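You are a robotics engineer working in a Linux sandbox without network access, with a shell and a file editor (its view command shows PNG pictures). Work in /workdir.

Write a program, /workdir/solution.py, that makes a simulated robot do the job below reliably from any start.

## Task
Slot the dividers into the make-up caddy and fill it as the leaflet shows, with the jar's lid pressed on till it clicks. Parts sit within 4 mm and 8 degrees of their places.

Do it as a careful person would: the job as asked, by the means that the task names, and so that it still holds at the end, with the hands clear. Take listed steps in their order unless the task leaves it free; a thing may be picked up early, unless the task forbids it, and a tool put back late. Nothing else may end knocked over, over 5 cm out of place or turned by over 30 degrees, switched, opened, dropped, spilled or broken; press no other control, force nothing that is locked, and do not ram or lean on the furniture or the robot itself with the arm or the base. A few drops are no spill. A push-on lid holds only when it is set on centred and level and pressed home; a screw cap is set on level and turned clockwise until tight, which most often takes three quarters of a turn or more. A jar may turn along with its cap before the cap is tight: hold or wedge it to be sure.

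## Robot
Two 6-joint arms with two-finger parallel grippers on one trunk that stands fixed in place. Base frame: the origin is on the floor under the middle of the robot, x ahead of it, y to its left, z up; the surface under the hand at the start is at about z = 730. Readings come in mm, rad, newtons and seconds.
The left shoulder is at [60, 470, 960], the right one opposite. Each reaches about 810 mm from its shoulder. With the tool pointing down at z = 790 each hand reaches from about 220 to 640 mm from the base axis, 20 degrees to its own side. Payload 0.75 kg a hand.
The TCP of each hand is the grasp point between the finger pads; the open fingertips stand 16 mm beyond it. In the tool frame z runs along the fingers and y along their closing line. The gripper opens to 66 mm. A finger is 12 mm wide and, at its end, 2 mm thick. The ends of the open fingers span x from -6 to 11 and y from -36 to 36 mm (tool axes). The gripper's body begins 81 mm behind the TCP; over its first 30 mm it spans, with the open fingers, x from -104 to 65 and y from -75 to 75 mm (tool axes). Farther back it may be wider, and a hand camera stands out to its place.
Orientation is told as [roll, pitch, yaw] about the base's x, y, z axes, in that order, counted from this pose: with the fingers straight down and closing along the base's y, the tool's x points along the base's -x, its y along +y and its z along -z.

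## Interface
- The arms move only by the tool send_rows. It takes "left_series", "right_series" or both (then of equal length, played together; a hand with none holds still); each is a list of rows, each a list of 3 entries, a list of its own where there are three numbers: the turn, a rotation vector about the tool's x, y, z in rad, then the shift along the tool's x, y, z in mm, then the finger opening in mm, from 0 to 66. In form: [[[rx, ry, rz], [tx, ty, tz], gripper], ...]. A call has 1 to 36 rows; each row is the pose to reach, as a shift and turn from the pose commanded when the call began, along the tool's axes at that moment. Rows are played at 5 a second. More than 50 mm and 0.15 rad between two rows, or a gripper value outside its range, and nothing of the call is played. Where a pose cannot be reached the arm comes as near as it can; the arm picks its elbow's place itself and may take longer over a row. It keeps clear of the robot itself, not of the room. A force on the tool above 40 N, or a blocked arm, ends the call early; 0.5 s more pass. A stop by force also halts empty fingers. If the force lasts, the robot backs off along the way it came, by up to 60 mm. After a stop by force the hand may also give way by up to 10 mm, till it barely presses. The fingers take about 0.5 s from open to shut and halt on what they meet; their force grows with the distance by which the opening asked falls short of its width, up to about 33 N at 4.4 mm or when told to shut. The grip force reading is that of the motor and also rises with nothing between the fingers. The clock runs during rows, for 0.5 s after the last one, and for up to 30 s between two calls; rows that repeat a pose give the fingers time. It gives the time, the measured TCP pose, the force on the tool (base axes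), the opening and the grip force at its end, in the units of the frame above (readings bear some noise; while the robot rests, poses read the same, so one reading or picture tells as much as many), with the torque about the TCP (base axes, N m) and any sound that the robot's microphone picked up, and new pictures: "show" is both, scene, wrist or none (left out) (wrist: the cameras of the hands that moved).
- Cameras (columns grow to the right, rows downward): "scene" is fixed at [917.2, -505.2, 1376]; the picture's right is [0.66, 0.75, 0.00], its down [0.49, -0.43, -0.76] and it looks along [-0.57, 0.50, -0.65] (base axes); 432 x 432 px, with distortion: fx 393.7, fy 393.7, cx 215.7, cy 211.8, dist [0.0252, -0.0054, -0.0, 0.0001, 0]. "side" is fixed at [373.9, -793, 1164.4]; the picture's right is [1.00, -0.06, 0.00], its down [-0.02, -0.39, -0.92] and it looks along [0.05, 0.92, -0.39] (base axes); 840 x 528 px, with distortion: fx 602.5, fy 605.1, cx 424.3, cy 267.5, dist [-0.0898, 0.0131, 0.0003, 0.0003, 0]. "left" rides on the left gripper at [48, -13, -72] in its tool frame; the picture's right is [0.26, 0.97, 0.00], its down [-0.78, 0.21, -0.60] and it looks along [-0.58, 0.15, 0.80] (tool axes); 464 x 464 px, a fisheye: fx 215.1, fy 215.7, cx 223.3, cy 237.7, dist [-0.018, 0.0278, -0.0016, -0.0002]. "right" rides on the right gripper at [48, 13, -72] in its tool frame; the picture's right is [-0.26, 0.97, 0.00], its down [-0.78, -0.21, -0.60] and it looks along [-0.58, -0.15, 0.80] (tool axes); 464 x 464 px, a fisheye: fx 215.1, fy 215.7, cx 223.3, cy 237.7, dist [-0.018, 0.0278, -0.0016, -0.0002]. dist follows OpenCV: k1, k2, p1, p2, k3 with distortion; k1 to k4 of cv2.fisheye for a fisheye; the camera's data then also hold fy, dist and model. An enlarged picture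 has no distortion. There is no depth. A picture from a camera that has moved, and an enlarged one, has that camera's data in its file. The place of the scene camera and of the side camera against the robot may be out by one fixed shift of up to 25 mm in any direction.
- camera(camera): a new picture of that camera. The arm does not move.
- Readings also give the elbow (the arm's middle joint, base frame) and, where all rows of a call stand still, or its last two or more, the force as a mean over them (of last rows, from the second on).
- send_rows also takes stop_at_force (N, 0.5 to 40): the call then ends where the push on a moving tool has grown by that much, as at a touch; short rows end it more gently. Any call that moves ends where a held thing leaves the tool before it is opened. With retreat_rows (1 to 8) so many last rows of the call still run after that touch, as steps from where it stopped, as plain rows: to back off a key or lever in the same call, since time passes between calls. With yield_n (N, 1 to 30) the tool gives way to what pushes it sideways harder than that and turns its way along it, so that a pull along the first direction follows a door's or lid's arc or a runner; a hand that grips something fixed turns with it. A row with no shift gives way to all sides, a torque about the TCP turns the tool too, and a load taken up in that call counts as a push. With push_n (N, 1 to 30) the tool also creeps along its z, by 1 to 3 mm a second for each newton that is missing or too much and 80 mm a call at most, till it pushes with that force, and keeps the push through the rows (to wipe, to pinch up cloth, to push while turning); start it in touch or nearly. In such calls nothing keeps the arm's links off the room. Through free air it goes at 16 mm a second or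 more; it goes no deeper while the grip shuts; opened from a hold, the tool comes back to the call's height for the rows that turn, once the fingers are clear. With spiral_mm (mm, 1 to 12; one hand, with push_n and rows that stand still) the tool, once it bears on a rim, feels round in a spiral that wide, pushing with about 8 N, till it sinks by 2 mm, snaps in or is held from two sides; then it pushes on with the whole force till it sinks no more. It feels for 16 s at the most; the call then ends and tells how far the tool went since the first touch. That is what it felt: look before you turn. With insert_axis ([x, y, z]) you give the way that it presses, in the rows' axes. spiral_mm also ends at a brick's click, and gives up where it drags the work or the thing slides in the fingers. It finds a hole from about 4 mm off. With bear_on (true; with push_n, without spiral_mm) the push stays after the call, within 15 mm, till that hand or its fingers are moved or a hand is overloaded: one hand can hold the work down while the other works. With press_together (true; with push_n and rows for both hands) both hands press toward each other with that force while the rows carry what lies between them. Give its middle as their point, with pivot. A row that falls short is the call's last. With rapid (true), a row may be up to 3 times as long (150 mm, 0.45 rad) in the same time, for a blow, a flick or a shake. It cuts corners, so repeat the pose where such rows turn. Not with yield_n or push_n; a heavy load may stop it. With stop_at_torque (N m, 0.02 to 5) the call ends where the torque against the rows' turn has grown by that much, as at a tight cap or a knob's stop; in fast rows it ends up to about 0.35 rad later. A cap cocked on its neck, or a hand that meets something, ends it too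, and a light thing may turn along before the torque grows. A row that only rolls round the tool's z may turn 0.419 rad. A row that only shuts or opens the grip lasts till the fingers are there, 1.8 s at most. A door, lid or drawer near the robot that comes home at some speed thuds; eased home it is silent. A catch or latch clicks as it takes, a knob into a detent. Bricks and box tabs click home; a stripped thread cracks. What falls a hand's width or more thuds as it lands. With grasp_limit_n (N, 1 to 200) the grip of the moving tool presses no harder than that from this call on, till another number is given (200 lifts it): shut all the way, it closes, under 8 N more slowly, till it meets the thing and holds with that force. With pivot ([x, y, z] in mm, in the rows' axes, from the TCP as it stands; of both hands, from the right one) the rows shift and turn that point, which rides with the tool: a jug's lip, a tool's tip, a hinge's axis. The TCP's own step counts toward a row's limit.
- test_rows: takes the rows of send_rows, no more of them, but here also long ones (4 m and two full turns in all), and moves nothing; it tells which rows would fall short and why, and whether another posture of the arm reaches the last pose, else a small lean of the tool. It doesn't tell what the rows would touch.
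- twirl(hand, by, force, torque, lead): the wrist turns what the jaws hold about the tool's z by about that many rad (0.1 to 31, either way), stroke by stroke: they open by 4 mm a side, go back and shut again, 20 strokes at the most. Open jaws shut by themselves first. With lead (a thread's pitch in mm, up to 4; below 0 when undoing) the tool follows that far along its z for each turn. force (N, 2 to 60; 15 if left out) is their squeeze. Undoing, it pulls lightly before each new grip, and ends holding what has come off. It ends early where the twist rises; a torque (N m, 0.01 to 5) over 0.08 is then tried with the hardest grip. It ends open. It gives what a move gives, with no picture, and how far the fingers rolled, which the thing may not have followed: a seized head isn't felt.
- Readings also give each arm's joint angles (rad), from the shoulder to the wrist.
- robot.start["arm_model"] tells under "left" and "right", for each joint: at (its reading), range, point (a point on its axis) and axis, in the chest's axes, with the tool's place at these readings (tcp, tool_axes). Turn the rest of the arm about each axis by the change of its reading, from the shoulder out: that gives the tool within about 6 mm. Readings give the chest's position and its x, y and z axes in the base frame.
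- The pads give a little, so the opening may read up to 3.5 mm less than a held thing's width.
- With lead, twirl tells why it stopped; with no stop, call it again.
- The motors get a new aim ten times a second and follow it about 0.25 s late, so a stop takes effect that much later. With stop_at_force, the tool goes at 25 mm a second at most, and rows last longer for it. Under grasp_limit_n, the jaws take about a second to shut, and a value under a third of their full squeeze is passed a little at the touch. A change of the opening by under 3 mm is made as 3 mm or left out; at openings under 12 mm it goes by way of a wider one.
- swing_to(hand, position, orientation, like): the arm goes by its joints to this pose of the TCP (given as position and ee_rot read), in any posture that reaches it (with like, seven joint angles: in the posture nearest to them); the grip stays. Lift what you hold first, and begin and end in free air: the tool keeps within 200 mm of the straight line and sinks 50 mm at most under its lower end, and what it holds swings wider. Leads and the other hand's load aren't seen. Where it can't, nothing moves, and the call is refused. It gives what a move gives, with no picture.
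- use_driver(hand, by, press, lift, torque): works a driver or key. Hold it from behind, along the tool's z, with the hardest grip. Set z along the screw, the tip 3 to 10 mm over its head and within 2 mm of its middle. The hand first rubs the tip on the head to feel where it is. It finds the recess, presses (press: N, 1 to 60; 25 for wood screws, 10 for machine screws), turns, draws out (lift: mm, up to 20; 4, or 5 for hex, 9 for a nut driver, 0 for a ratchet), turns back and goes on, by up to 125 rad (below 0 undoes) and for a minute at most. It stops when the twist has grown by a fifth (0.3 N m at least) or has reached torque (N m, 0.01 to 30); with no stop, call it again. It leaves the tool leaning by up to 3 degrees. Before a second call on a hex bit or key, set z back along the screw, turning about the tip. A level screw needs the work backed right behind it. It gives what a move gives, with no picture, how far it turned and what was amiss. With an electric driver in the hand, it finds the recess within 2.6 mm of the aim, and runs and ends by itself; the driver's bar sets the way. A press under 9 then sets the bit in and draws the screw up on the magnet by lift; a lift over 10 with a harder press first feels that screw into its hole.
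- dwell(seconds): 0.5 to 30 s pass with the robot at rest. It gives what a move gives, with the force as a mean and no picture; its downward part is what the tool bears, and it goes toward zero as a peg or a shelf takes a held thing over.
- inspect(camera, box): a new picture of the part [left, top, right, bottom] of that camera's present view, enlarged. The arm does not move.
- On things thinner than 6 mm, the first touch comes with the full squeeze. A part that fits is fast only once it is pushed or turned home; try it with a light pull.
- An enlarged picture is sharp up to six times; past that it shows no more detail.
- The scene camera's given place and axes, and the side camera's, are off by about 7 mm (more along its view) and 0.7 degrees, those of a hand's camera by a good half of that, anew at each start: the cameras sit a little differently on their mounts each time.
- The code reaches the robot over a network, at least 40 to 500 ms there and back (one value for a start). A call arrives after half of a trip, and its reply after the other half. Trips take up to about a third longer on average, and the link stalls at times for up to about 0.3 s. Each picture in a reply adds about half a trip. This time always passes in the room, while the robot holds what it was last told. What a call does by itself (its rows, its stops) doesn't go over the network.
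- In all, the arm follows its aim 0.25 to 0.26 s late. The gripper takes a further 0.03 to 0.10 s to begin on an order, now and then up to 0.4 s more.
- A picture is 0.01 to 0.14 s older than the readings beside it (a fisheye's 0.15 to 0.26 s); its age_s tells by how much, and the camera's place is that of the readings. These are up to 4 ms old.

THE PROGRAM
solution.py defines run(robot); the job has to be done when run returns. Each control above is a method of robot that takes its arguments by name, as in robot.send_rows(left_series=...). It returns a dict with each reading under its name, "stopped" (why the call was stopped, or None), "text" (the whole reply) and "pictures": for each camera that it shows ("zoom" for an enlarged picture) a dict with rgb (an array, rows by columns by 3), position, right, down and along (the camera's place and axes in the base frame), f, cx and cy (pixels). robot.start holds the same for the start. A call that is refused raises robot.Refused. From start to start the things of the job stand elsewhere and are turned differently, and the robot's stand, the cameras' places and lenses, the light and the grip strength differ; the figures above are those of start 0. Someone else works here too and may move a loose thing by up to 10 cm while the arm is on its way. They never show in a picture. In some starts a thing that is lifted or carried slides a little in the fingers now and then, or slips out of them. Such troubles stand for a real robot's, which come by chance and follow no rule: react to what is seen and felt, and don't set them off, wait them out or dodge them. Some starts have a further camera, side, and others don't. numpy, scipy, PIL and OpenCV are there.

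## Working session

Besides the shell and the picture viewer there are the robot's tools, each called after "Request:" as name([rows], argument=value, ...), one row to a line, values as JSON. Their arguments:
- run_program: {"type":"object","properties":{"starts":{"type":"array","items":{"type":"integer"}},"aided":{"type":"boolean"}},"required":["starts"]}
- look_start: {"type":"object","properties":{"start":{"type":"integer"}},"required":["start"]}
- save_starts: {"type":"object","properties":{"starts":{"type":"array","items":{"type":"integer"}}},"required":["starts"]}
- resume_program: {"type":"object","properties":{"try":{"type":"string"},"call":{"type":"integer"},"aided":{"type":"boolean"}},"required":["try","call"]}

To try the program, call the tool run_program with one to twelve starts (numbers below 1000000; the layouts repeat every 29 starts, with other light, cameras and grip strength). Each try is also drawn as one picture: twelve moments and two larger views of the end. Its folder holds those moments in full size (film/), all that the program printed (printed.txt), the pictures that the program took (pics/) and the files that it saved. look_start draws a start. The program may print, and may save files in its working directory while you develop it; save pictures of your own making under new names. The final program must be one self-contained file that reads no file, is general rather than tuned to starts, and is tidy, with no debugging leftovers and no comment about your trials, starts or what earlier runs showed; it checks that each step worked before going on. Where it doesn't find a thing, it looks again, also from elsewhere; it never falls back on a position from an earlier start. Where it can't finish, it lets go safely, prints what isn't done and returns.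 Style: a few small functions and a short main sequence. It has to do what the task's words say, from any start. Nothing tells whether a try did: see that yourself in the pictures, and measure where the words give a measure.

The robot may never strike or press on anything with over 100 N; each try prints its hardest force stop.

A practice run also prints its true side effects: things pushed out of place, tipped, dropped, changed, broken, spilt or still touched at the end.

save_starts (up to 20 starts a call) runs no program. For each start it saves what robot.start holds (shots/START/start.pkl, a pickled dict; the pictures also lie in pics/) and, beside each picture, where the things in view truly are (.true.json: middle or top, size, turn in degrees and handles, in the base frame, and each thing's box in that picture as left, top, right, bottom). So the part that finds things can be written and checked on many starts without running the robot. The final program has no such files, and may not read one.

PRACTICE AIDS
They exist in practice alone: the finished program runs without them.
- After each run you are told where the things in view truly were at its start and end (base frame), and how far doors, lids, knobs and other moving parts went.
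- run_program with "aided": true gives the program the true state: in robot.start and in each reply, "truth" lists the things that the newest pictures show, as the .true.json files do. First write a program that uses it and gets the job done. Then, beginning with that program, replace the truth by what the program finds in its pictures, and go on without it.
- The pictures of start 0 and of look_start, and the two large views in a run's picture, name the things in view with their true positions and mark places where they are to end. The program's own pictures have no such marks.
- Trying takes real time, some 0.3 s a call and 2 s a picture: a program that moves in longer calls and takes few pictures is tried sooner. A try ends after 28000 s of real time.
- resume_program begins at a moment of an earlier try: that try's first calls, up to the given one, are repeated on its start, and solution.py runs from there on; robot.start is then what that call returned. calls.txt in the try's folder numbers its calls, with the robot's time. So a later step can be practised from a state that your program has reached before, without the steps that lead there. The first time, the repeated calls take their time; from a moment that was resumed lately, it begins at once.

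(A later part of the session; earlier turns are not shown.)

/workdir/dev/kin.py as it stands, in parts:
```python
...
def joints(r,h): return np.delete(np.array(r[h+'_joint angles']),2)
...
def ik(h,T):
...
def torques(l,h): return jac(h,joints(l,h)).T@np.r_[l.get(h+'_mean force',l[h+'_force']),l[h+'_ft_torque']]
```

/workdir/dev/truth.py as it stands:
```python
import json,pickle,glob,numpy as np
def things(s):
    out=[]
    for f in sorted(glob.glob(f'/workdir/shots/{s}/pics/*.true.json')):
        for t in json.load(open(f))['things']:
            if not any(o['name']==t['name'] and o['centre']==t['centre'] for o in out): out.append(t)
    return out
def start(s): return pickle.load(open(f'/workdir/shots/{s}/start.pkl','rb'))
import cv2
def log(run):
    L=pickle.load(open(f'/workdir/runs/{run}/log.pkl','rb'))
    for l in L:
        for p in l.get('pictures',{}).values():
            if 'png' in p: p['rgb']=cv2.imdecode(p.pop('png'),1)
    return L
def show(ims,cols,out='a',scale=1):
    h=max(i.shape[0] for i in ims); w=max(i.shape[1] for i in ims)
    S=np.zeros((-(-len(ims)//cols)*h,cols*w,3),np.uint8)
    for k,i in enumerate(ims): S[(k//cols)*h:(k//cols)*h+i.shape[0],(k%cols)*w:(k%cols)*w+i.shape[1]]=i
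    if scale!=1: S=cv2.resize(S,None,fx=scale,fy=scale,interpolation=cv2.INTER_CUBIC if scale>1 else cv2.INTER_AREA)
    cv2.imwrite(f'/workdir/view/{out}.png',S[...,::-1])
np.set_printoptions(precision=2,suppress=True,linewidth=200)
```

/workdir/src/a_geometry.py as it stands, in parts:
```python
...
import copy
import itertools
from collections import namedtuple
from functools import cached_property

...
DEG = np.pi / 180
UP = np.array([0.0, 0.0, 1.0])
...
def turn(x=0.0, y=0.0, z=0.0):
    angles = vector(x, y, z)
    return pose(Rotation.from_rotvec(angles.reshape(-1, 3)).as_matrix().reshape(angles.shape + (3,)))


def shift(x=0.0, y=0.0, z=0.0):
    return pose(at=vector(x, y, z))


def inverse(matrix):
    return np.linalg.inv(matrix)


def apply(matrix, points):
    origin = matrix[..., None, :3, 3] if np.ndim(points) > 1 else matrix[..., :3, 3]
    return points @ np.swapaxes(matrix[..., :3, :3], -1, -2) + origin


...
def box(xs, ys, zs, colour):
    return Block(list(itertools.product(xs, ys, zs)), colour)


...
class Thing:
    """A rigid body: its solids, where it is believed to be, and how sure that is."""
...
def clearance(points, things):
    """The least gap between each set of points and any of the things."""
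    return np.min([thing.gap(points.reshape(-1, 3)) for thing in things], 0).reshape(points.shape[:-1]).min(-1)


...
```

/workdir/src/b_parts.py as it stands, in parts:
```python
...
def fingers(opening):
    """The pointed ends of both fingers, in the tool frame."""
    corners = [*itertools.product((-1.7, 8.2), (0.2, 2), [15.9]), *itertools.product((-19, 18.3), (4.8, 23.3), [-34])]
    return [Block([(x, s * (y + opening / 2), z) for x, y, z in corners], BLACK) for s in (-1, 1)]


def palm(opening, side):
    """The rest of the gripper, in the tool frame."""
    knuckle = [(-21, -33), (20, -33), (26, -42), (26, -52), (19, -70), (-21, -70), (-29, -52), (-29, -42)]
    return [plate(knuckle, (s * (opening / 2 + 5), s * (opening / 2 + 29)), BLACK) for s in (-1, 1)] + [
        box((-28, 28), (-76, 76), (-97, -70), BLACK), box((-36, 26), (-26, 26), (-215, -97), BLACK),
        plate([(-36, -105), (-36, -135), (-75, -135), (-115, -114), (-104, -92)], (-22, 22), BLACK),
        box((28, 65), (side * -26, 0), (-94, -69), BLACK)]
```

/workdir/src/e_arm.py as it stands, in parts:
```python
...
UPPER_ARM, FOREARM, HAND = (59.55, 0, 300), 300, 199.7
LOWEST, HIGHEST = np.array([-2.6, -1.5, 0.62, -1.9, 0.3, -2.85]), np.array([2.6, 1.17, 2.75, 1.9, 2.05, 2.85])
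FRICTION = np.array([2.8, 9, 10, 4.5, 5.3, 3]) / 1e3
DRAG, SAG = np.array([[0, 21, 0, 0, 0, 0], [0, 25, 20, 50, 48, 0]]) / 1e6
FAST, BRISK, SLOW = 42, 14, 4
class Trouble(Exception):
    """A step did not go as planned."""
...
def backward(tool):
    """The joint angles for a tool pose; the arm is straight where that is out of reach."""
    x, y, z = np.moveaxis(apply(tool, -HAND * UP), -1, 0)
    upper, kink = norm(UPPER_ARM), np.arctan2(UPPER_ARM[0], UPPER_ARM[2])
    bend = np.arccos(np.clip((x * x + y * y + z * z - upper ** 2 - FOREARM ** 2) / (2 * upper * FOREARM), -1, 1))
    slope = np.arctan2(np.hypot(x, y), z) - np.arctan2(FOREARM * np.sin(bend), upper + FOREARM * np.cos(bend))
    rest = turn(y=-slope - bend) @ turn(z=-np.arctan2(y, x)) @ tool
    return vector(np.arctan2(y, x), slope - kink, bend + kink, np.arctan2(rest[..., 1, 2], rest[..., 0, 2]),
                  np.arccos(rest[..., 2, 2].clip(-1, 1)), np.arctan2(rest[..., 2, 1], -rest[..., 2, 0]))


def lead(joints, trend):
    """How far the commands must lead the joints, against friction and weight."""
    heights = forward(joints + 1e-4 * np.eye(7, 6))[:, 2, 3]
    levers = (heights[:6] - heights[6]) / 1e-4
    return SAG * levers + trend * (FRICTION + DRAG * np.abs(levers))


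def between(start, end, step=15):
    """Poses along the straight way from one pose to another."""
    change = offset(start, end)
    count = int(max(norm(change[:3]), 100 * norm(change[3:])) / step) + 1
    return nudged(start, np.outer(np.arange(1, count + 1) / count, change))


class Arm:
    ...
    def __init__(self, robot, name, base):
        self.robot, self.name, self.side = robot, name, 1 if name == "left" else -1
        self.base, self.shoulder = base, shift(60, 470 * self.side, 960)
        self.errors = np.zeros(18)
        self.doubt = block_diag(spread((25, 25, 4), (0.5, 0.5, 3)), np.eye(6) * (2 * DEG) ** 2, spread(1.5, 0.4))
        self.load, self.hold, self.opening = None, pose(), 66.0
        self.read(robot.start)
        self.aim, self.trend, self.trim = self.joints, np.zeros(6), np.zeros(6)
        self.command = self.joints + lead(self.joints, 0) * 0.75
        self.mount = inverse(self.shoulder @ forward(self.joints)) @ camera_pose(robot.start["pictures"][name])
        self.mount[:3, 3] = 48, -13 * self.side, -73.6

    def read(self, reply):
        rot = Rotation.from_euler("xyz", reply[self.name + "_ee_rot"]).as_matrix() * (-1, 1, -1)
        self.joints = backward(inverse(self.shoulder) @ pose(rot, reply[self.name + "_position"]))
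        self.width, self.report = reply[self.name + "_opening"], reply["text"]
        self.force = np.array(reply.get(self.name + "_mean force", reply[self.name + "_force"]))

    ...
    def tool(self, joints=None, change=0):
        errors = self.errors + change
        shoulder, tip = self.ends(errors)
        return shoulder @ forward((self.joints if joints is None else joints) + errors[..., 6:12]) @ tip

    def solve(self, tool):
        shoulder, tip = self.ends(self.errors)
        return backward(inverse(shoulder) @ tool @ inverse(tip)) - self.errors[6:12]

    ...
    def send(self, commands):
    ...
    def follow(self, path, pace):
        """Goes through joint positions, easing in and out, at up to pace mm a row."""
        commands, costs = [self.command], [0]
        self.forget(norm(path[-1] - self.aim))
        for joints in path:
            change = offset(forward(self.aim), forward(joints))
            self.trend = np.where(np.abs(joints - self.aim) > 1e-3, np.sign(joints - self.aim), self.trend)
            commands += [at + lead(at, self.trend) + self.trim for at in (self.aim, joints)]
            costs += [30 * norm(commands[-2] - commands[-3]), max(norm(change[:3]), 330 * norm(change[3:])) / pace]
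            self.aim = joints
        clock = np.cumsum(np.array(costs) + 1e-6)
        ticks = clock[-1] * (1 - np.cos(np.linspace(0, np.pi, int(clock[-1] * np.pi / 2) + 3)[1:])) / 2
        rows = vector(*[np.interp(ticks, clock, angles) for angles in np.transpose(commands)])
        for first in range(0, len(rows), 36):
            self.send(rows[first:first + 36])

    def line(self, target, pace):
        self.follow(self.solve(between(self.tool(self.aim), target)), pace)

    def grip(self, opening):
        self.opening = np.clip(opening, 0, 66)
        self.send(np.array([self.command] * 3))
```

View /workdir/view/a.png

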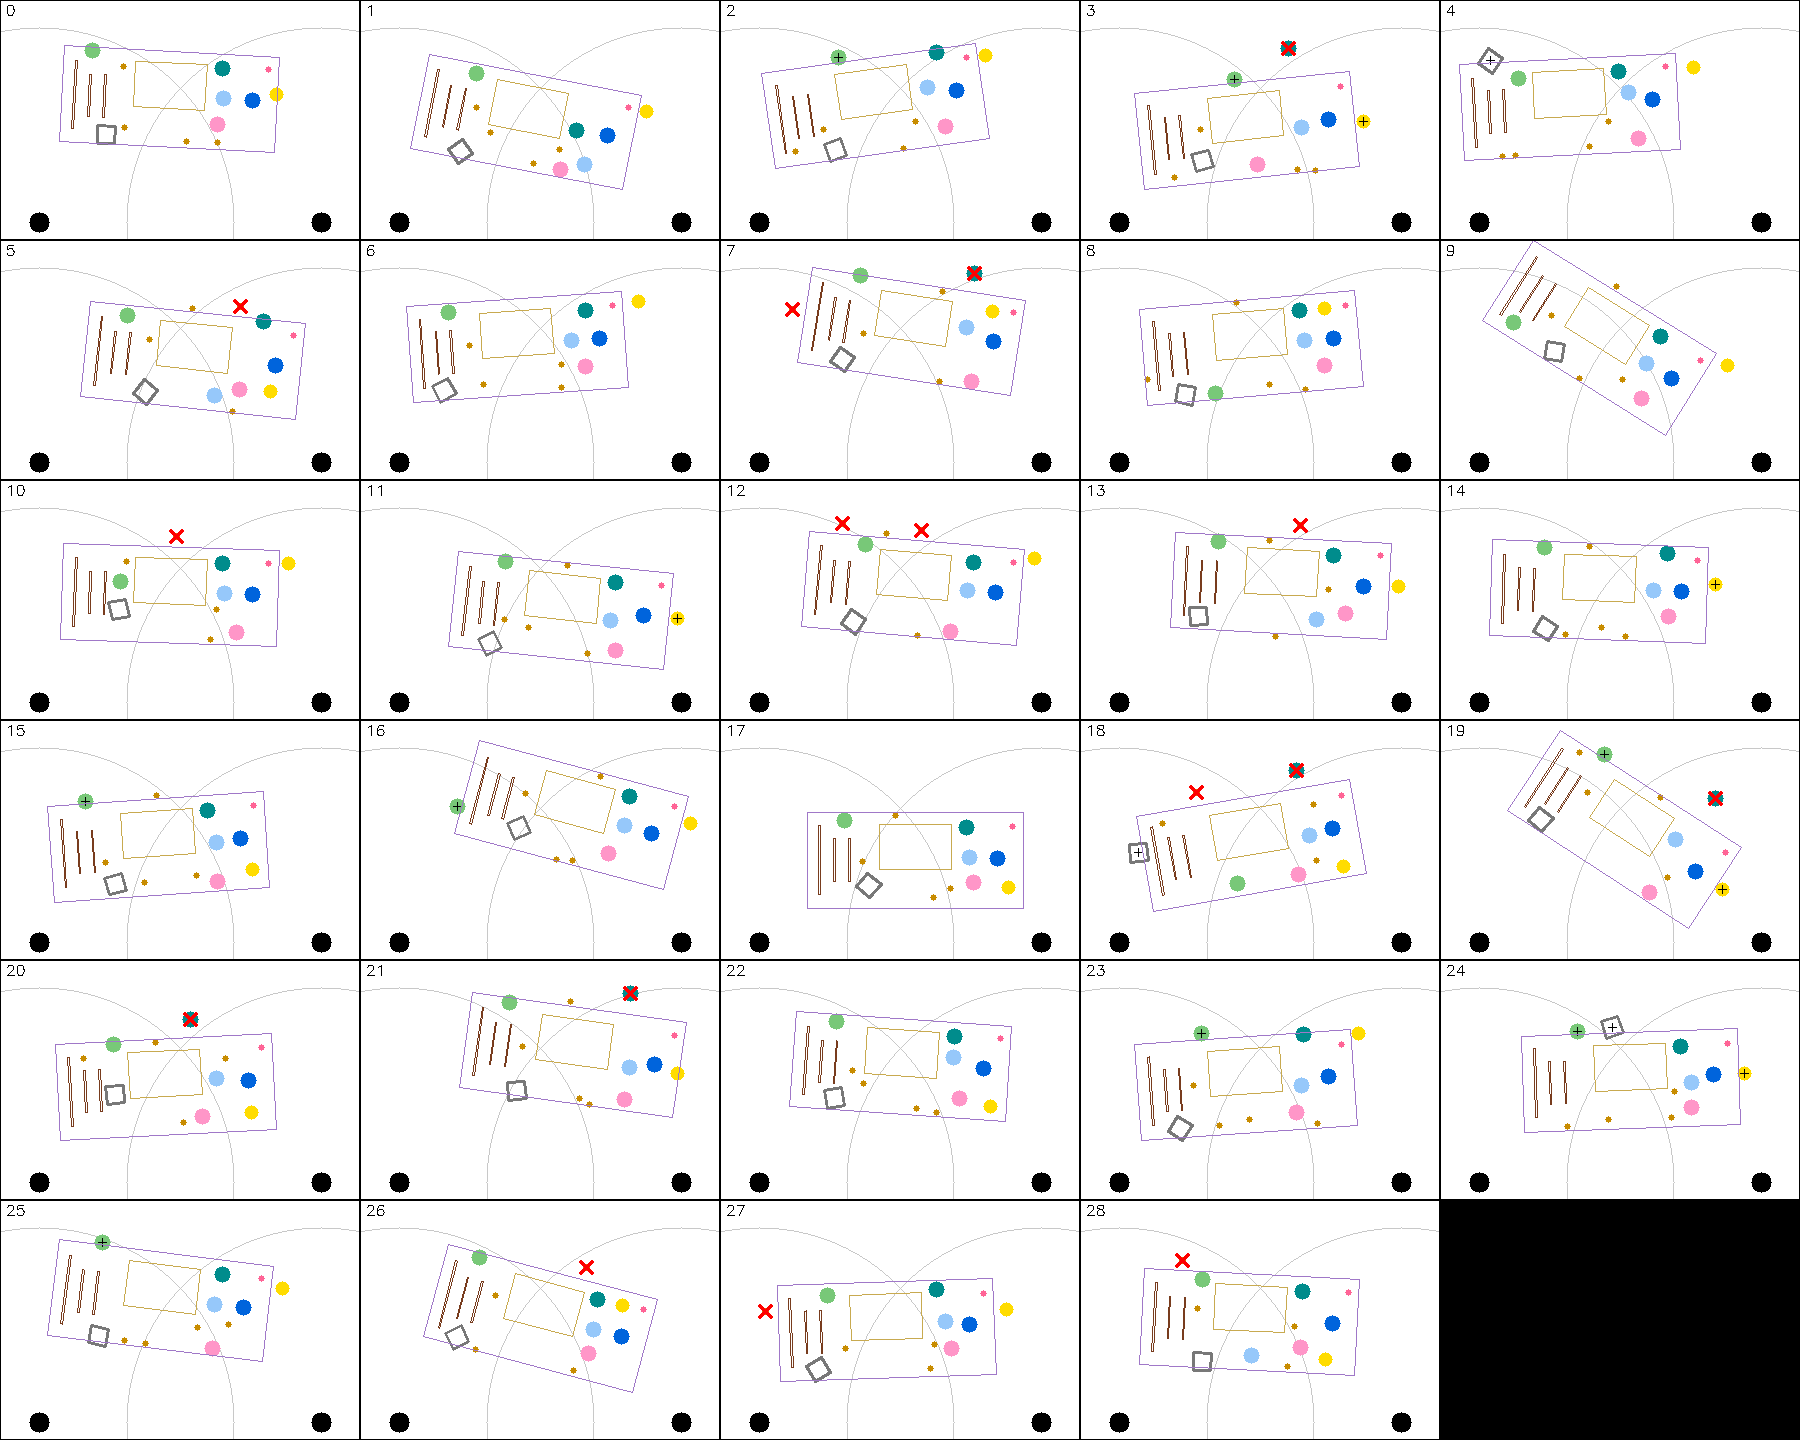

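```bash
cd /workdir/dev && cat kin.py t13.py exp4.py; cat ../runs/008_start0/calls.txt | head -30; python - <<'E'
from lab import *
L=log('008_start0')
print(L[5]['text']); print([k for k in L[5]])
for l in L:
    if l.get('stopped'): print(l['text'][:600]); break
E
```

```text
import numpy as np
from scipy.spatial.transform import Rotation as Rot
DOWN=np.diag([-1.,1,-1])
SIDE={'left':1,'right':-1}
def pose(R=None,p=(0,0,0)):
    T=np.eye(4)
    if R is not None: T[:3,:3]=R
    T[:3,3]=p
    return T
def rv(v): return Rot.from_rotvec(v).as_matrix()
def rx(a): return rv([a,0,0])
def ry(a): return rv([0,a,0])
def rz(a): return rv([0,0,a])
def inv(T): return pose(T[:3,:3].T,-T[:3,:3].T@T[:3,3])
def logr(R): return Rot.from_matrix(R[:3,:3]).as_rotvec()
def read(r,h): return pose(Rot.from_euler('xyz',r[h+'_ee_rot']).as_matrix()@DOWN,r[h+'_position'])
def joints(r,h): return np.delete(np.array(r[h+'_joint angles']),2)
def fk(h,q):
    s=-SIDE[h]
    T=pose(rz(s*q[0])@ry(q[1]),(60,470*SIDE[h],960))@pose(ry(q[2])@rz(s*q[3]),(59.55,0,300))@pose(ry(q[4])@rz(s*q[5]),(0,0,300))
    return T@pose(None,(0,0,199.7))
LO=np.array([-3.05,-1.81,0.035,-3.05,-1.83,-3.05]); HI=np.array([3.05,1.22,3.1,3.05,2.2,3.05])
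def ik(h,T):
    s=-SIDE[h]
    w=T[:3,3]-199.7*T[:3,2]-(60,470*SIDE[h],960)
    a=np.arctan2(w[1],w[0]); d=np.linalg.norm(w); U=np.hypot(59.55,300); o=np.arctan2(59.55,300)
    c=(d*d-U*U-9e4)/(600*U)
    if abs(c)>1: return None
    e=np.arccos(c)
    q1=np.arctan2(np.hypot(w[0],w[1]),w[2])-np.arctan2(300*np.sin(e),U+300*c)-o
    M=(rz(a)@ry(q1+e+o)).T@T[:3,:3]
    return np.array([s*a,q1,e+o,s*np.arctan2(M[1,2],M[0,2]),np.arccos(M[2,2]),s*np.arctan2(M[2,1],-M[2,0])])
def jac(h,q):
    T=fk(h,q); J=[]
    for k in range(6):
        U=fk(h,q+1e-5*np.eye(6)[k]); J.append(np.r_[(U[:3,3]-T[:3,3])/1e3,logr(U[:3,:3]@T[:3,:3].T)]/1e-5)
    return np.array(J).T
def torques(l,h): return jac(h,joints(l,h)).T@np.r_[l.get(h+'_mean force',l[h+'_force']),l[h+'_ft_torque']]
from lab import *
import kin
for run in ['006_start8','006_start17','005_start0','007_start3','007_start4','007_start7']:
  L=pickle.load(open(f'/workdir/runs/{run}/log.pkl','rb'))
  for h in kin.SIDE:
    E=[];Tq=[];G=[]
    for l in L:
        if 'left_position' not in l or l['hand']!=h: continue
        q=kin.joints(l,h); qc=kin.ik(h,l['cmd'][h])
        if qc is None or abs(qc-q).max()>.08: continue
        E.append((qc-q)*1e3); Tq.append(kin.torques(l,h)); G.append(kin.jac(h,q)[2])
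    E=np.array(E);Tq=np.array(Tq);G=np.array(G)
    if len(E)<10: continue
    out=[]
    for k in range(6):
        A=np.c_[Tq[:,k],np.ones(len(E))]; c=np.linalg.lstsq(A,E[:,k],rcond=None)[0]
        out.append(f'{c[0]:.1f},{c[1]:.1f}: {E[:,k].std():.1f}>{(E[:,k]-A@c).std():.1f}')
    print(run,h[0],len(E),' | '.join(out))
def both(g,qs,tag):
    kw={}
    for h in SIDE:
        kw[h+'_series']=[[logr(D).tolist(),D[:3,3].tolist(),g.grip[h]] for D in (inv(g.cmd[h])@fk(h,q) for q in qs)]
    r=g.robot.send_rows(**kw)
    for h in SIDE: g.cmd[h]=fk(h,qs[-1])
    g.rec(r,'both',tag)
def run(robot):
    g=Rig(robot)
    t=[t for t in robot.start['truth'] if t['name'] in ('caddy tray','purple work board')][0]
    B=pose(rz(np.radians(t['yaw'])),(*t['centre'][:2],740))@pose(None,(0,-45*(t['name']=='caddy tray'),0))
    first=abs(robot.start['left_position'][0]-329.9)<0.05 and abs(robot.start['right_force'][0]+.8)<.05
    for h in SIDE: g.line(h,aim(h,(330,SIDE[h]*400,1010)))
    if abs(t['yaw']+93)<2:
        h='right'; P=(B@[290,-110,0,1])[:3]
        at=lambda z: aim(h,P+(0,0,z+16),0,10)
        def sync(tag):
            g.cmd[h]=read(g.last,h); g.play(h,[g.cmd[h]]*2,tag=tag+'zero')
            g.line(h,at(70),tag=tag+'up'); g.line(h,at(30),step=5,tag=tag+'ref',hold=1)
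        g.line(h,at(150),grip=0); g.line(h,at(70)); g.line(h,at(30),step=5,tag='ref',hold=1)
        for z in range(24,-60,-4):
            r=g.line(h,at(z),step=3,tag='plain',hold=2,show='wrist' if z%8==0 else 'none')
            if r['stopped']: break
        sync('a')
        g.line(h,at(-40),step=5,tag='saf',stop_at_force=5); sync('b')
        g.line(h,at(-40),step=2,tag='saf',stop_at_force=3); sync('c')
        g.play(h,[g.cmd[h]]*20,tag='push',push_n=10); sync('d')
        g.play(h,[g.cmd[h]]*20,tag='push',push_n=28); sync('e')
        g.play(h,[g.cmd[h]]*10,tag='spiral',push_n=5,spiral_mm=3); sync('f')
        g.line(h,at(150))
    else:
        q=ik('left',aim('left',(560,150,950),0,25))
        for h in SIDE: g.line(h,fk(h,q))
        d=np.array([1,1,-1,1,1,1])*1e-3
        for n in (1,3,8):
            for step in (2,5,12):
                for rep in (1,-1):
                    both(g,[q+rep*d*10*k for k in range(1,8)],'pre'); q=q+rep*d*70
                    for i in range(7):
                        both(g,[q+rep*d*step*k/n for k in range(1,n+1)],f'{n},{step},{rep}'); q=q+rep*d*step
    pack(g)
1 2.0 s send_rows
2 3.7 s send_rows
3 5.5 s send_rows
4 6.8 s send_rows
5 9.4 s send_rows
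6 10.9 s send_rows
7 12.4 s send_rows
8 13.9 s send_rows
9 15.4 s send_rows
10 16.8 s send_rows
11 18.4 s send_rows
12 19.8 s send_rows
13 21.3 s send_rows
14 22.8 s send_rows
15 24.3 s send_rows
16 25.6 s send_rows
17 26.8 s send_rows
18 27.8 s send_rows
19 30.4 s send_rows
20 32.9 s send_rows
21 34.0 s send_rows
22 35.0 s send_rows
23 37.7 s send_rows
24 42.2 s send_rows
25 43.3 s send_rows
26 44.3 s send_rows
27 47.0 s send_rows
28 51.6 s send_rows
29 52.6 s send_rows
30 53.7 s send_rows
time_s: 9.4
left_position: [330.7, 398.8, 1007.4]
left_ee_rot: [-0.011, 0.014, -0.253]
left_force: [8.4, -3.2, 2.9]
left_ft_torque: [0.11, 0.21, 0.03]
left_opening: 65.9
left_gripper_force: 0.1
left_joint angles: [0.25, -0.232, 0.0, 2.0, 0.01, 1.389, -0.007]
left_elbow: [49.0, 473.0, 1265.9]
right_position: [348.8, -245.8, 793.5]
right_ee_rot: [-0.002, -0.196, 0.661]
right_force: [2.3, 1.4, 3.8]
right_ft_torque: [-0.19, 0.17, 0.05]
right_opening: 0.0
right_gripper_force: 26.5
right_joint angles: [0.661, 0.302, 0.0, 2.192, -0.003, 0.454, 0.002]
right_elbow: [174.9, -380.2, 1229.0]
right joints allow a turn about the tool's z of: [2.967, -2.967]
chest position: [-0.1, 0.0, 960.2]
chest axes: [[1.0, 0.0, 0.0], [0.0, 1.0, 0.0], [0.0, 0.0, 1.0]]
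['stopped', 'text', 'time_s', 'left_position', 'left_ee_rot', 'left_force', 'left_ft_torque', 'left_opening', 'left_gripper_force', 'left_joint angles', 'left_elbow', 'right_position', 'right_ee_rot', 'right_force', 'right_ft_torque', 'right_opening', 'right_gripper_force', 'right_joint angles', 'right_elbow', "right joints allow a turn about the tool's z of", 'chest position', 'chest axes', 'truth', 'pictures', 'cmd', 'hand', 'tag', 'wall']
time_s: 25.6
left_position: [330.7, 399.0, 1007.3]
left_ee_rot: [-0.009, 0.014, -0.253]
left_force: [-2.5, 0.2, -0.9]
left_mean force: [9.19, -2.68, 3.57]
left_ft_torque: [-0.1, -0.09, -0.01]
left_opening: 65.9
left_gripper_force: 0.2
left_joint angles: [0.25, -0.232, 0.0, 2.0, 0.009, 1.389, -0.005]
left_elbow: [49.0, 473.0, 1265.9]
right_position: [348.1, -245.0, 757.5]
right_ee_rot: [0.001, -0.197, 0.66]
right_force: [1.0, 1.1, 0.2]
right_mean force: [-12.17, -9.63, 37.43]
right_ft_torque: [-0.03, 0.06, -0.01]
right_opening: 0.0
right_gripper_force: 0.0
right_joint angles: [0.661, 0.408, 0.0
```

```bash
cd /workdir/dev && python t13.py; python - <<'E'
from lab import *
import kin
L=log('008_start0')
for l in L[4:18]:
    q=kin.joints(l,'right'); qc=kin.ik('right',l['cmd']['right'])
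    print(l['tag'],np.array(l['right_position']),l['cmd']['right'][2,3].round(),((qc-q)*1e3).round(),kin.torques(l,'right'),l.get('right_mean force'),l['stopped'])
L=log('008_start8')
for l in L[4:30]:
    q=kin.joints(l,'right'); qc=kin.ik('right',l['cmd']['right'])
    print(l['tag'],((qc-q)*1e3).round(),(l['right_position']-l['cmd']['right'][:3,3]).round(1))
E
```

```text
006_start8 l 56 -2.6,-0.5: 2.8>2.7 | -4.1,-6.5: 17.8>16.9 | -2.6,2.5: 8.6>5.5 | -21.9,-4.3: 4.5>3.7 | 0.9,-6.2: 4.7>4.5 | -2.1,1.9: 4.4>4.4
006_start17 l 56 -2.0,1.3: 2.1>2.0 | -2.4,-6.3: 17.5>17.1 | -2.8,1.8: 9.1>4.3 | -15.1,-9.3: 3.4>2.9 | 1.6,-4.5: 4.8>3.9 | -27.8,5.7: 3.5>3.1
005_start0 l 29 -7.2,0.9: 2.6>2.1 | 7.1,-7.5: 16.8>16.2 | -1.8,0.0: 7.5>5.0 | -32.7,-3.4: 7.2>6.8 | -0.1,-2.6: 5.8>5.8 | -58.2,2.5: 6.9>6.5
005_start0 r 29 -9.7,-1.2: 2.9>1.7 | 13.4,-16.2: 17.5>11.1 | -1.6,0.7: 8.3>5.7 | -24.8,7.3: 6.6>6.3 | -0.0,-1.2: 4.9>4.9 | -23.9,-4.4: 6.5>6.4
007_start3 l 16 -5.0,4.0: 4.2>4.1 | -0.3,0.8: 13.6>13.6 | -2.4,0.4: 9.0>6.6 | -12.6,-10.7: 4.3>4.1 | -0.0,-2.4: 8.8>8.8 | -62.1,5.3: 5.2>5.0
007_start3 r 16 4.1,1.5: 2.8>2.7 | -0.2,-5.5: 14.4>14.4 | -1.3,7.0: 7.9>6.8 | -6.5,-5.9: 3.8>3.7 | -0.0,-7.1: 6.3>6.3 | -132.8,3.2: 6.2>4.2
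007_start4 l 16 -2.4,1.7: 3.0>2.8 | 0.7,-1.6: 14.1>14.0 | -3.0,1.8: 11.9>7.1 | -5.6,-3.1: 3.6>3.6 | 1.9,-6.0: 8.1>7.1 | -75.2,3.5: 5.0>4.7
007_start4 r 16 -5.5,2.1: 3.5>3.1 | -1.0,-1.2: 17.0>16.9 | -2.1,4.9: 11.4>9.2 | -15.8,-9.6: 5.9>5.5 | -0.1,-2.5: 8.5>8.5 | -93.6,4.7: 7.2>6.8
007_start7 l 16 -5.7,3.8: 3.0>2.7 | 0.1,0.1: 16.7>16.7 | -2.8,-0.4: 11.1>7.7 | -9.6,-12.6: 3.8>3.7 | -0.3,-1.2: 10.3>10.2 | -61.7,5.8: 5.6>5.4
007_start7 r 16 -8.1,1.8: 3.8>3.3 | 1.4,-3.4: 14.8>14.6 | -2.3,2.3: 10.0>5.9 | 8.8,-9.2: 3.7>3.5 | 0.1,-3.1: 8.0>8.0 | -181.2,1.7: 8.0>5.1
 [ 348.2 -246.2  834.7] 826.0 [ 1. 19. 10.  3. -9. -0.] [ 0.36 -1.42 -1.63  0.04 -0.38 -0.03] None None
ref [ 348.8 -245.8  793.5] 786.0 [ 1. 16.  9.  3. -6. -2.] [-0.06 -1.58 -1.75 -0.1  -0.42 -0.06] None None
plain [ 349.3 -245.3  786.9] 780.0 [ 1. 14. 11.  3. -4. -2.] [ 0.17 -1.76 -1.94 -0.03 -0.5  -0.05] [2.14, 2.11, 4.04] None
plain [ 348.5 -245.9  782.6] 776.0 [ 1. 14.  7.  3. -5. -2.] [ 0.25 -1.58 -1.49 -0.03 -0.31 -0.07] [1.26, 1.61, 4.01] None
plain [ 349.1 -245.6  778.7] 772.0 [ 1. 13.  8.  3. -3. -3.] [ 0.1  -1.85 -1.86 -0.05 -0.45 -0.06] [2.04, 1.75, 4.4] None
plain [ 348.9 -245.5  774.6] 768.0 [ 1. 14.  8.  3. -3. -3.] [ 0.12 -1.91 -1.8  -0.04 -0.45 -0.05] [1.77, 1.62, 4.54] None
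plain [ 349.  -245.3  770.7] 764.0 [ 1. 14.  8.  3. -3. -3.] [ 0.19 -1.76 -1.72 -0.03 -0.41 -0.06] [1.72, 1.82, 4.16] None
plain [ 348.5 -246.2  766.1] 760.0 [ 1. 14.  7.  3. -3. -3.] [ 0.14 -1.63 -1.57 -0.01 -0.36 -0.03] [1.61, 1.67, 3.92] None
plain [ 348.1 -246.   762.1] 756.0 [ 1. 15.  7.  3. -3. -3.] [-0.06 -1.56 -1.04 -0.03 -0.12 -0.01] [0.83, 0.39, 4.39] None
plain [ 348.3 -246.1  758.1] 752.0 [ 1. 14.  7.  3. -4. -3.] [ 0.1  -1.42 -1.1  -0.04 -0.19 -0.04] [0.92, 0.97, 3.74] None
plain [ 348.4 -245.9  757. ] 748.0 [  1.  24.   6.   5. -11.  -5.] [-0.21 -3.76 -0.53 -0.09  0.63 -0.04] [-2.35, -2.65, 13.49] None
plain [ 348.6 -245.9  756.9] 744.0 [  1.  36.   5.   5. -21.  -5.] [-0.17 -6.93  0.05 -0.04  1.61 -0.01] [-7.22, -6.23, 26.3] None
plain [ 348.1 -245.   757.5] 740.0 [  1.  51.   2.  -5. -30.   3.] [ -0.05 -10.49  -0.08   0.01   1.64   0.01] [-12.17, -9.63, 37.43] stopped in row 4 (right hand): the force on the tool passed its limit at 47 N (the readings are from after the stop); the commanded pose is now the measured one
azero [ 348.3 -245.3  757.5] 758.0 [ 2.  1.  0. -4. -0.  6.] [ 0.16 -0.26 -0.14  0.07  0.04  0.03] [-0.18, 0.47, 0.93] None
 [  4.   8. -15.  -3.  -3.  -0.] [-2.5 -3.3 -0.7]
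pre [  4.  11. -13.   4.   6.   5.] [ 0.6 -3.5  2.2]
1,2,1 [  6.  10. -10.  -0.   5.   6.] [ 0.7 -3.2  2.5]
1,2,1 [ 1. 10. -9.  2.  5.  1.] [ 0.4 -1.7  2.9]
1,2,1 [ 3.  5. -2.  3. -0.  3.] [ 0.9 -2.   2.2]
1,2,1 [ 3.  7. -4.  3.  2.  5.] [ 1.1 -2.1  3.1]
1,2,1 [ 1.  9. -6.  5.  6.  1.] [ 1.  -1.3  3.7]
1,2,1 [ 0. 11. -8.  3.  6.  2.] [ 0.4 -1.2  4.1]
1,2,1 [  2.  10. -10.   2.   1.   4.] [-0.2 -2.7  2.3]
pre [ -2. -29.   1.  -5.  -3.  -2.] [ -2.2   1.1 -17.3]
1,2,-1 [  0. -31.   1.  -7.  -5.  -0.] [ -1.7   0.8 -17.5]
1,2,-1 [  0. -28.  -2.  -0.  -1.  -0.] [ -1.3  -0.4 -17. ]
1,2,-1 [ -2. -30.  -0.  -2.  -3.  -2.] [ -1.7   0.3 -17.7]
1,2,-1 [  1. -32.   2.  -4.  -5.  -1.] [ -1.1  -0.3 -18.2]
1,2,-1 [ -1. -34.   4.   1.  -6.  -3.] [ -1.   -0.1 -18.5]
1,2,-1 [  0. -36.   6.  -5.  -8.  -1.] [ -1.2   0.3 -19.4]
1,2,-1 [  0. -32.   4.  -7.  -3.  -2.] [ -0.5   0.6 -17.5]
pre [  2.  10. -10.   7.   1.   2.] [-0.2 -2.8  2.6]
1,5,1 [ -2.  15. -13.   7.   4.  -0.] [-1.2 -1.6  3.8]
1,5,1 [ 1. 11. -9.  3.  2.  5.] [ 0.4 -2.7  3. ]
1,5,1 [ 3.  9. -6.  1. -1.  6.] [ 0.1 -2.5  3. ]
1,5,1 [  1.  12. -11.   3.   4.   6.] [-0.3 -2.3  3.7]
1,5,1 [  4.  12. -10.  -1.   2.  11.] [-0.1 -2.7  2.9]
1,5,1 [  2.  15. -15.   2.   7.   7.] [-0.4 -2.5  3. ]
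1,5,1 [ 2. 10. -6.  4. -2.  6.] [-0.1 -2.9  2.7]
pre [ -5. -36.  11.  -3. -10.  -9.] [ -2.1   2.4 -18.1]
```

```bash
cd /workdir && python - <<'E'
import re
s=open('src/e_arm.py').read()
s=s.replace('''LOWEST, HIGHEST = np.array([-2.6, -1.5, 0.62, -1.9, 0.3, -2.85]), np.array([2.6, 1.17, 2.75, 1.9, 2.05, 2.85])''','''LOWEST, HIGHEST = np.array([-2.6, -1.5, 0.64, -1.9, 0.3, -2.8]), np.array([2.6, 1.15, 2.75, 1.9, 2.05, 2.8])''')
s=s.replace('''DRAG, SAG = np.array([[0, 21, 0, 0, 0, 0], [0, 25, 20, 50, 48, 0]]) / 1e6''','''DRAG, GIVE = np.array([[0, 21, 0, 0, 0, 0], [0, 4.3, 3.4, 9.5, 8.7, 0]]) / 1e6''')
s=s.replace('''the arm is straight where that is out of reach."""''','''where that is out of reach, the arm stays a little bent."""''')
s=s.replace("(2 * upper * FOREARM), -1, 1))","(2 * upper * FOREARM), -1, 0.94))")
s=s.replace('''def lead(joints, trend):
    """How far the commands must lead the joints, against friction and weight."""''','''def lead(joints, trend, push=0):
    """How far the commands must lead the joints, against friction and weight, and to push down with a force."""''')
s=s.replace("return SAG * levers + trend","return GIVE * (5.7 - push) * levers + trend")
s=s.replace("self.aim, self.trend, self.trim = self.joints, np.zeros(6), np.zeros(6)","self.aim, self.trend = self.joints, np.zeros(6)")
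s=s.replace("at + lead(at, self.trend) + self.trim for","at + lead(at, self.trend) for")
s=s[:s.index("    def line(self")]+'''    def line(self, target, pace):
        self.follow(self.solve(between(self.tool(self.aim), target)), pace)

    def settle(self, gain=1.0):
        """Notes how far the free arm has come to rest off its aim, so that the next move makes up for it."""
        self.command = self.command + gain * (self.joints - self.aim)

    def approach(self, target, out, play):
        """Comes to a pose against a direction, and again till the readings are within play of it."""
        goal, before = self.solve(np.array([target, shift(*8 * out) @ target]))
        probe = self.hold[:3, 3] if self.load else 10 * UP
        for attempt in range(4):
            self.follow([before - 0.004 * np.sign(goal - before), goal], 2 * SLOW)
            self.settle(1 / (1.3 + attempt / 2))
            if norm(apply(self.tool(), probe) - apply(target, probe)) < play:
                return

    def push(self, force):
        self.send(np.linspace(self.command, self.aim + lead(self.aim, self.trend, force), 4)[1:])

    def grip(self, opening):
        self.opening = opening
        self.send(np.array([self.command] * 3))

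    def snap(self):
        """A picture, taken once the arm has come to rest."""
        time.sleep(0.3)
        return self.robot.camera(camera=self.name)["pictures"][self.name]

    def body(self):
        return Thing("hand", fingers(self.width) + palm(self.width, self.side), self.tool())
'''
open('src/e_arm.py','w').write(s)
s=open('src/a_geometry.py').read()
s=s.replace("import itertools\n","import itertools\nimport time\n").replace("from functools import cached_property","from functools import cache, cached_property")
open('src/a_geometry.py','w').write(s)
E
cat > src/f_plan.py <<'E'


# ---------------------------------------------------------------- planning

PADS = np.array([3, 0, 10])
LEANS = np.r_[-130:-50:20, -55:61:10, 70:131:20] * DEG
Grip = namedtuple("Grip", "x z width opening")
Station = namedtuple("Station", "pose out walls")

GRIPS = {
    "short divider": [Grip(x, 22, 5, 20) for x in (-14, 14, -40, 40)],
    "handle divider": [Grip(x, z, 6, 24) for x, z in ((0, 87), (-38, 82), (38, 82))],
    "cotton pad jar": [Grip(0, z, 54, 66) for z in (39, 45, 16)],
    "toner bottle": [Grip(0, 106, 26, 42), Grip(0, 72, 54, 66), Grip(0, 35, 54, 66)],
    "brush stand": [Grip(0, z, 56, 66) for z in (40, 46, 16)],
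    "jar lid": [Grip(0, 22, 18, 34), Grip(0, 9, 56, 66)],
    "blusher brush": [Grip(0, 68, 12, 40), Grip(0, 88, 13, 40), Grip(0, 25, 12, 40)],
    "cold cream jar": [Grip(0, z, 55, 66) for z in (46, 16)],
    "cologne bottle": [Grip(0, 70, 26, 40), Grip(0, 35, 52, 66), Grip(0, 16, 52, 66)],
    "lipstick holder": [Grip(0, z, 58, 66) for z in (44, 16)],
    "gold lipstick": [Grip(0, z, 20, 30) for z in (54, 60, 35, 14)],
}


def spins(name):
    """The turns about its own axis that leave a part's shape the same."""
    count = {"short divider": 2, "handle divider": 2, "lipstick holder": 4}.get(name, 24)
    return turn(z=np.arange(count) * 2 * np.pi / count)


@cache
def hand_feelers(opening, side):
    return np.vstack([Thing("hand", [solid]).feelers for solid in fingers(opening) + palm(opening, side)])


@cache
def grasps(name, grip, side):
    """The tool's poses on a part by lean and spin, and for each lean whether the hand fits round the part."""
    tools = shift(grip.x, 0, grip.z) @ turn(y=np.pi - LEANS) @ shift(*-PADS)
    fits = clearance(apply(tools, hand_feelers(grip.width + 2, side)), [Thing(name, SHAPES[name])]) > 0.5
    return spins(name) @ tools[:, None], fits


def effort(arm, tools, opening, station, obstacles):
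    """How awkward tool poses are, near the joints' limits or near obstacles; inf where they cannot be had."""
    ways = shift(*np.outer(station.out, (0, 30, 90)))[:, None] @ tools
    joints = arm.solve(ways)
    room = np.minimum(joints - LOWEST, HIGHEST - joints).min((0, 2))
    gap = np.where(room > 0, 20.0, 0)
    for things, way in ((station.walls, ways[0]), (obstacles, ways[0]), (obstacles, ways[1])):
        free = gap > 0.3
        if things and free.any():
            gap[free] = np.minimum(gap[free], clearance(apply(way[free], hand_feelers(opening, arm.side)), things))
    return np.where(gap > 0.3, 3 / gap.clip(0.3) + 0.2 / (room.clip(0) + 0.15), np.inf)


def free_spots(part, obstacles):
    """Stations on the mat where a part can be stood for a while."""
    poses = shift(*np.mgrid[-320:321:20, -120:121:20].reshape(2, -1))
    room = np.min([thing.gap(apply(poses, 25 * UP), 90) for thing in obstacles if thing.name not in GROUND], 0)
    room -= part.high[0] + norm(poses[:, :2, 3], axis=1) / 20
    spots = []
    while len(spots) < 5 and room.max() > 5:
        spots.append(poses[room.argmax()])
        room[norm(poses[:, :2, 3] - spots[-1][:2, 3], axis=1) < 70] = 0
    turns = (0, 30, 60) if part.name == "lipstick holder" else (0,)
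    return [Station(spot @ turn(z=angle * DEG), UP, []) for spot in spots for angle in turns]


def meetings(arm, part):
    """Stations in the air where the hands can pass a part, each keeping to its own side of a plane."""
    middle = arm.base @ shift(400, 0, BOARD_TOP + 240)
    wall = Thing("wall", [box((-300, 300), (-300 * arm.side, 0), (-300, 300), WHITE)], middle)
    poses = [middle @ shift(y=y) @ turn(z=heading * DEG) @ turn(x=lean * DEG) @ shift(*-part.middle)
             for y in (-12, 12) for heading in range(0, 360, 45) for lean in (0, 45, 90)]
    return [Station(at, middle[:3, 1] * arm.side, [wall]) for at in poses]


class Route:
    """The easiest way for a part to its goal: straight there, or by way of stations where it changes hands."""

    def __init__(self, arms, part, goal, obstacles):
        self.arms, self.part, self.obstacles, self.goal = arms, part, obstacles, Station(goal, UP, [])
        self.stations = {arm: [self.goal] for arm in arms}
        self.onward = {arm: np.zeros(1) for arm in arms}
        view = ((LEANS - 25 * DEG) / (40 * DEG)) ** 2 + 0.2 * np.arange(len(GRIPS[part.name]))[:, None]
        self.to_go = {arm: self.efforts(arm, self.goal).min(2) + view for arm in arms}

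    def efforts(self, arm, station):
        """The effort of holding the part at a station, by grip, lean and spin."""
        table = np.full((len(GRIPS[self.part.name]), len(LEANS), len(spins(self.part.name))), np.inf)
        for costs, grip in zip(table, GRIPS[self.part.name]):
            tools, fits = grasps(self.part.name, grip, arm.side)
            tools = station.pose @ tools
            sound = fits[:, None] & (tools[..., :3, 2] @ station.out < -0.3)
            sound &= np.abs(tools[..., :3, 1] @ station.out) < 0.55
            if sound.any():
                costs[sound] = effort(arm, tools[sound], grip.opening, station, self.obstacles)
        return table

    def add_detours(self):
        spots = [] if "divider" in self.part.name or "blusher" in self.part.name else free_spots(self.part, self.obstacles)
        tables = {}
        for arm in self.arms:
            self.stations[arm] = [self.goal] + spots + meetings(arm, self.part)
            tables[arm] = np.array([self.to_go[arm]] + [self.efforts(arm, one).min(2) for one in self.stations[arm][1:]])
        in_air = np.array([bool(station.walls) for station in self.stations[self.arms[0]]])
        for arm, other in [self.arms, self.arms[::-1]] * 3:
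            own, others = ((tables[taker] + self.to_go[taker]).min((1, 2)) for taker in (arm, other))
            self.onward[arm] = np.r_[0, np.where(in_air, 4 + others, 2 + np.minimum(own, others))[1:]]
            self.to_go[arm] = (tables[arm] + self.onward[arm][:, None, None]).min(0)

    def choose(self, offers):
        """The cheapest offer. Detours are weighed only if the straight way is hard."""
        if len(self.stations[self.arms[0]]) == 1 and min(offer[0] for offer in offers()) > 6:
            self.add_detours()
        cost, *choice = min(offers(), key=lambda offer: offer[0])
        if cost == np.inf:
            raise Trouble("no grip was found that brings it to its place")
        self.cost = cost
        return choice

    def grasp(self, giver):
        """The arm, grip, tool pose on the part and way out for taking it, from a giver's hand if there is one."""
        def offers():
            for arm in [arm for arm in self.arms if arm is not giver]:
                station = Station(self.part.pose, *((arm.base[:3, 1] * arm.side, [giver.body()]) if giver else (UP, [])))
                costs = self.efforts(arm, station) + self.to_go[arm][..., None]
                index, lean, spin = np.unravel_index(costs.argmin(), costs.shape)
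                grip = GRIPS[self.part.name][index]
                yield costs.min(), arm, grip, grasps(self.part.name, grip, arm.side)[0][lean, spin], station.out
        return self.choose(offers)

    def destination(self, arm, grip):
        """The next station for the part in an arm's hand, and the part's spin there."""
        def offers():
            turns = spins(self.part.name)
            for station, onward in zip(self.stations[arm], self.onward[arm]):
                costs = effort(arm, station.pose @ turns @ inverse(arm.hold), grip.opening, station, self.obstacles)
                yield costs.min() + onward, station, turns[costs.argmin()]
        return self.choose(offers)
E
python - <<'E'
import sys; sys.path.insert(0,'/workdir/dev')
from lab import *
f=hand_feelers(30,1); print(len(f)); print(f[f[:,2]>5])
for n in SHAPES: print(n,len(Thing(n,SHAPES[n]).feelers),end='; ')
E
```

```text
893
[[ -4.79 -20.8    6.99]
 [ -2.32 -17.76  14.12]
 [ -5.03 -16.08   6.3 ]
 [ -1.7  -15.2   15.9 ]
 [  6.88 -21.58   5.17]
 [  8.56 -17.76  14.12]
 [  8.2  -15.2   15.9 ]
 [ 10.   -20.8    6.99]
 [  9.28 -19.28  10.55]
 [ 10.14 -16.08   6.3 ]
 [  9.37 -15.73  10.14]
 [ -5.03  16.08   6.3 ]
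 [ -1.7   15.2   15.9 ]
 [ -4.79  20.8    6.99]
 [ -2.32  17.76  14.12]
 [  8.2   16.01   7.16]
 [  8.2   15.2   15.9 ]
 [  5.    20.86   6.86]
 [  8.56  17.76  14.12]
 [ 10.14  16.08   6.3 ]
 [  9.37  15.73  10.14]
 [ 10.    20.8    6.99]
 [  9.28  19.28  10.55]]
table 144; trunk 108; board 173; leaflet 167; tray 132; short divider 72; handle divider 108; cotton pad jar 162; toner bottle 195; brush stand 161; jar lid 92; blusher brush 54; cold cream jar 154; cologne bottle 173; lipstick holder 152; gold lipstick 103; 
```

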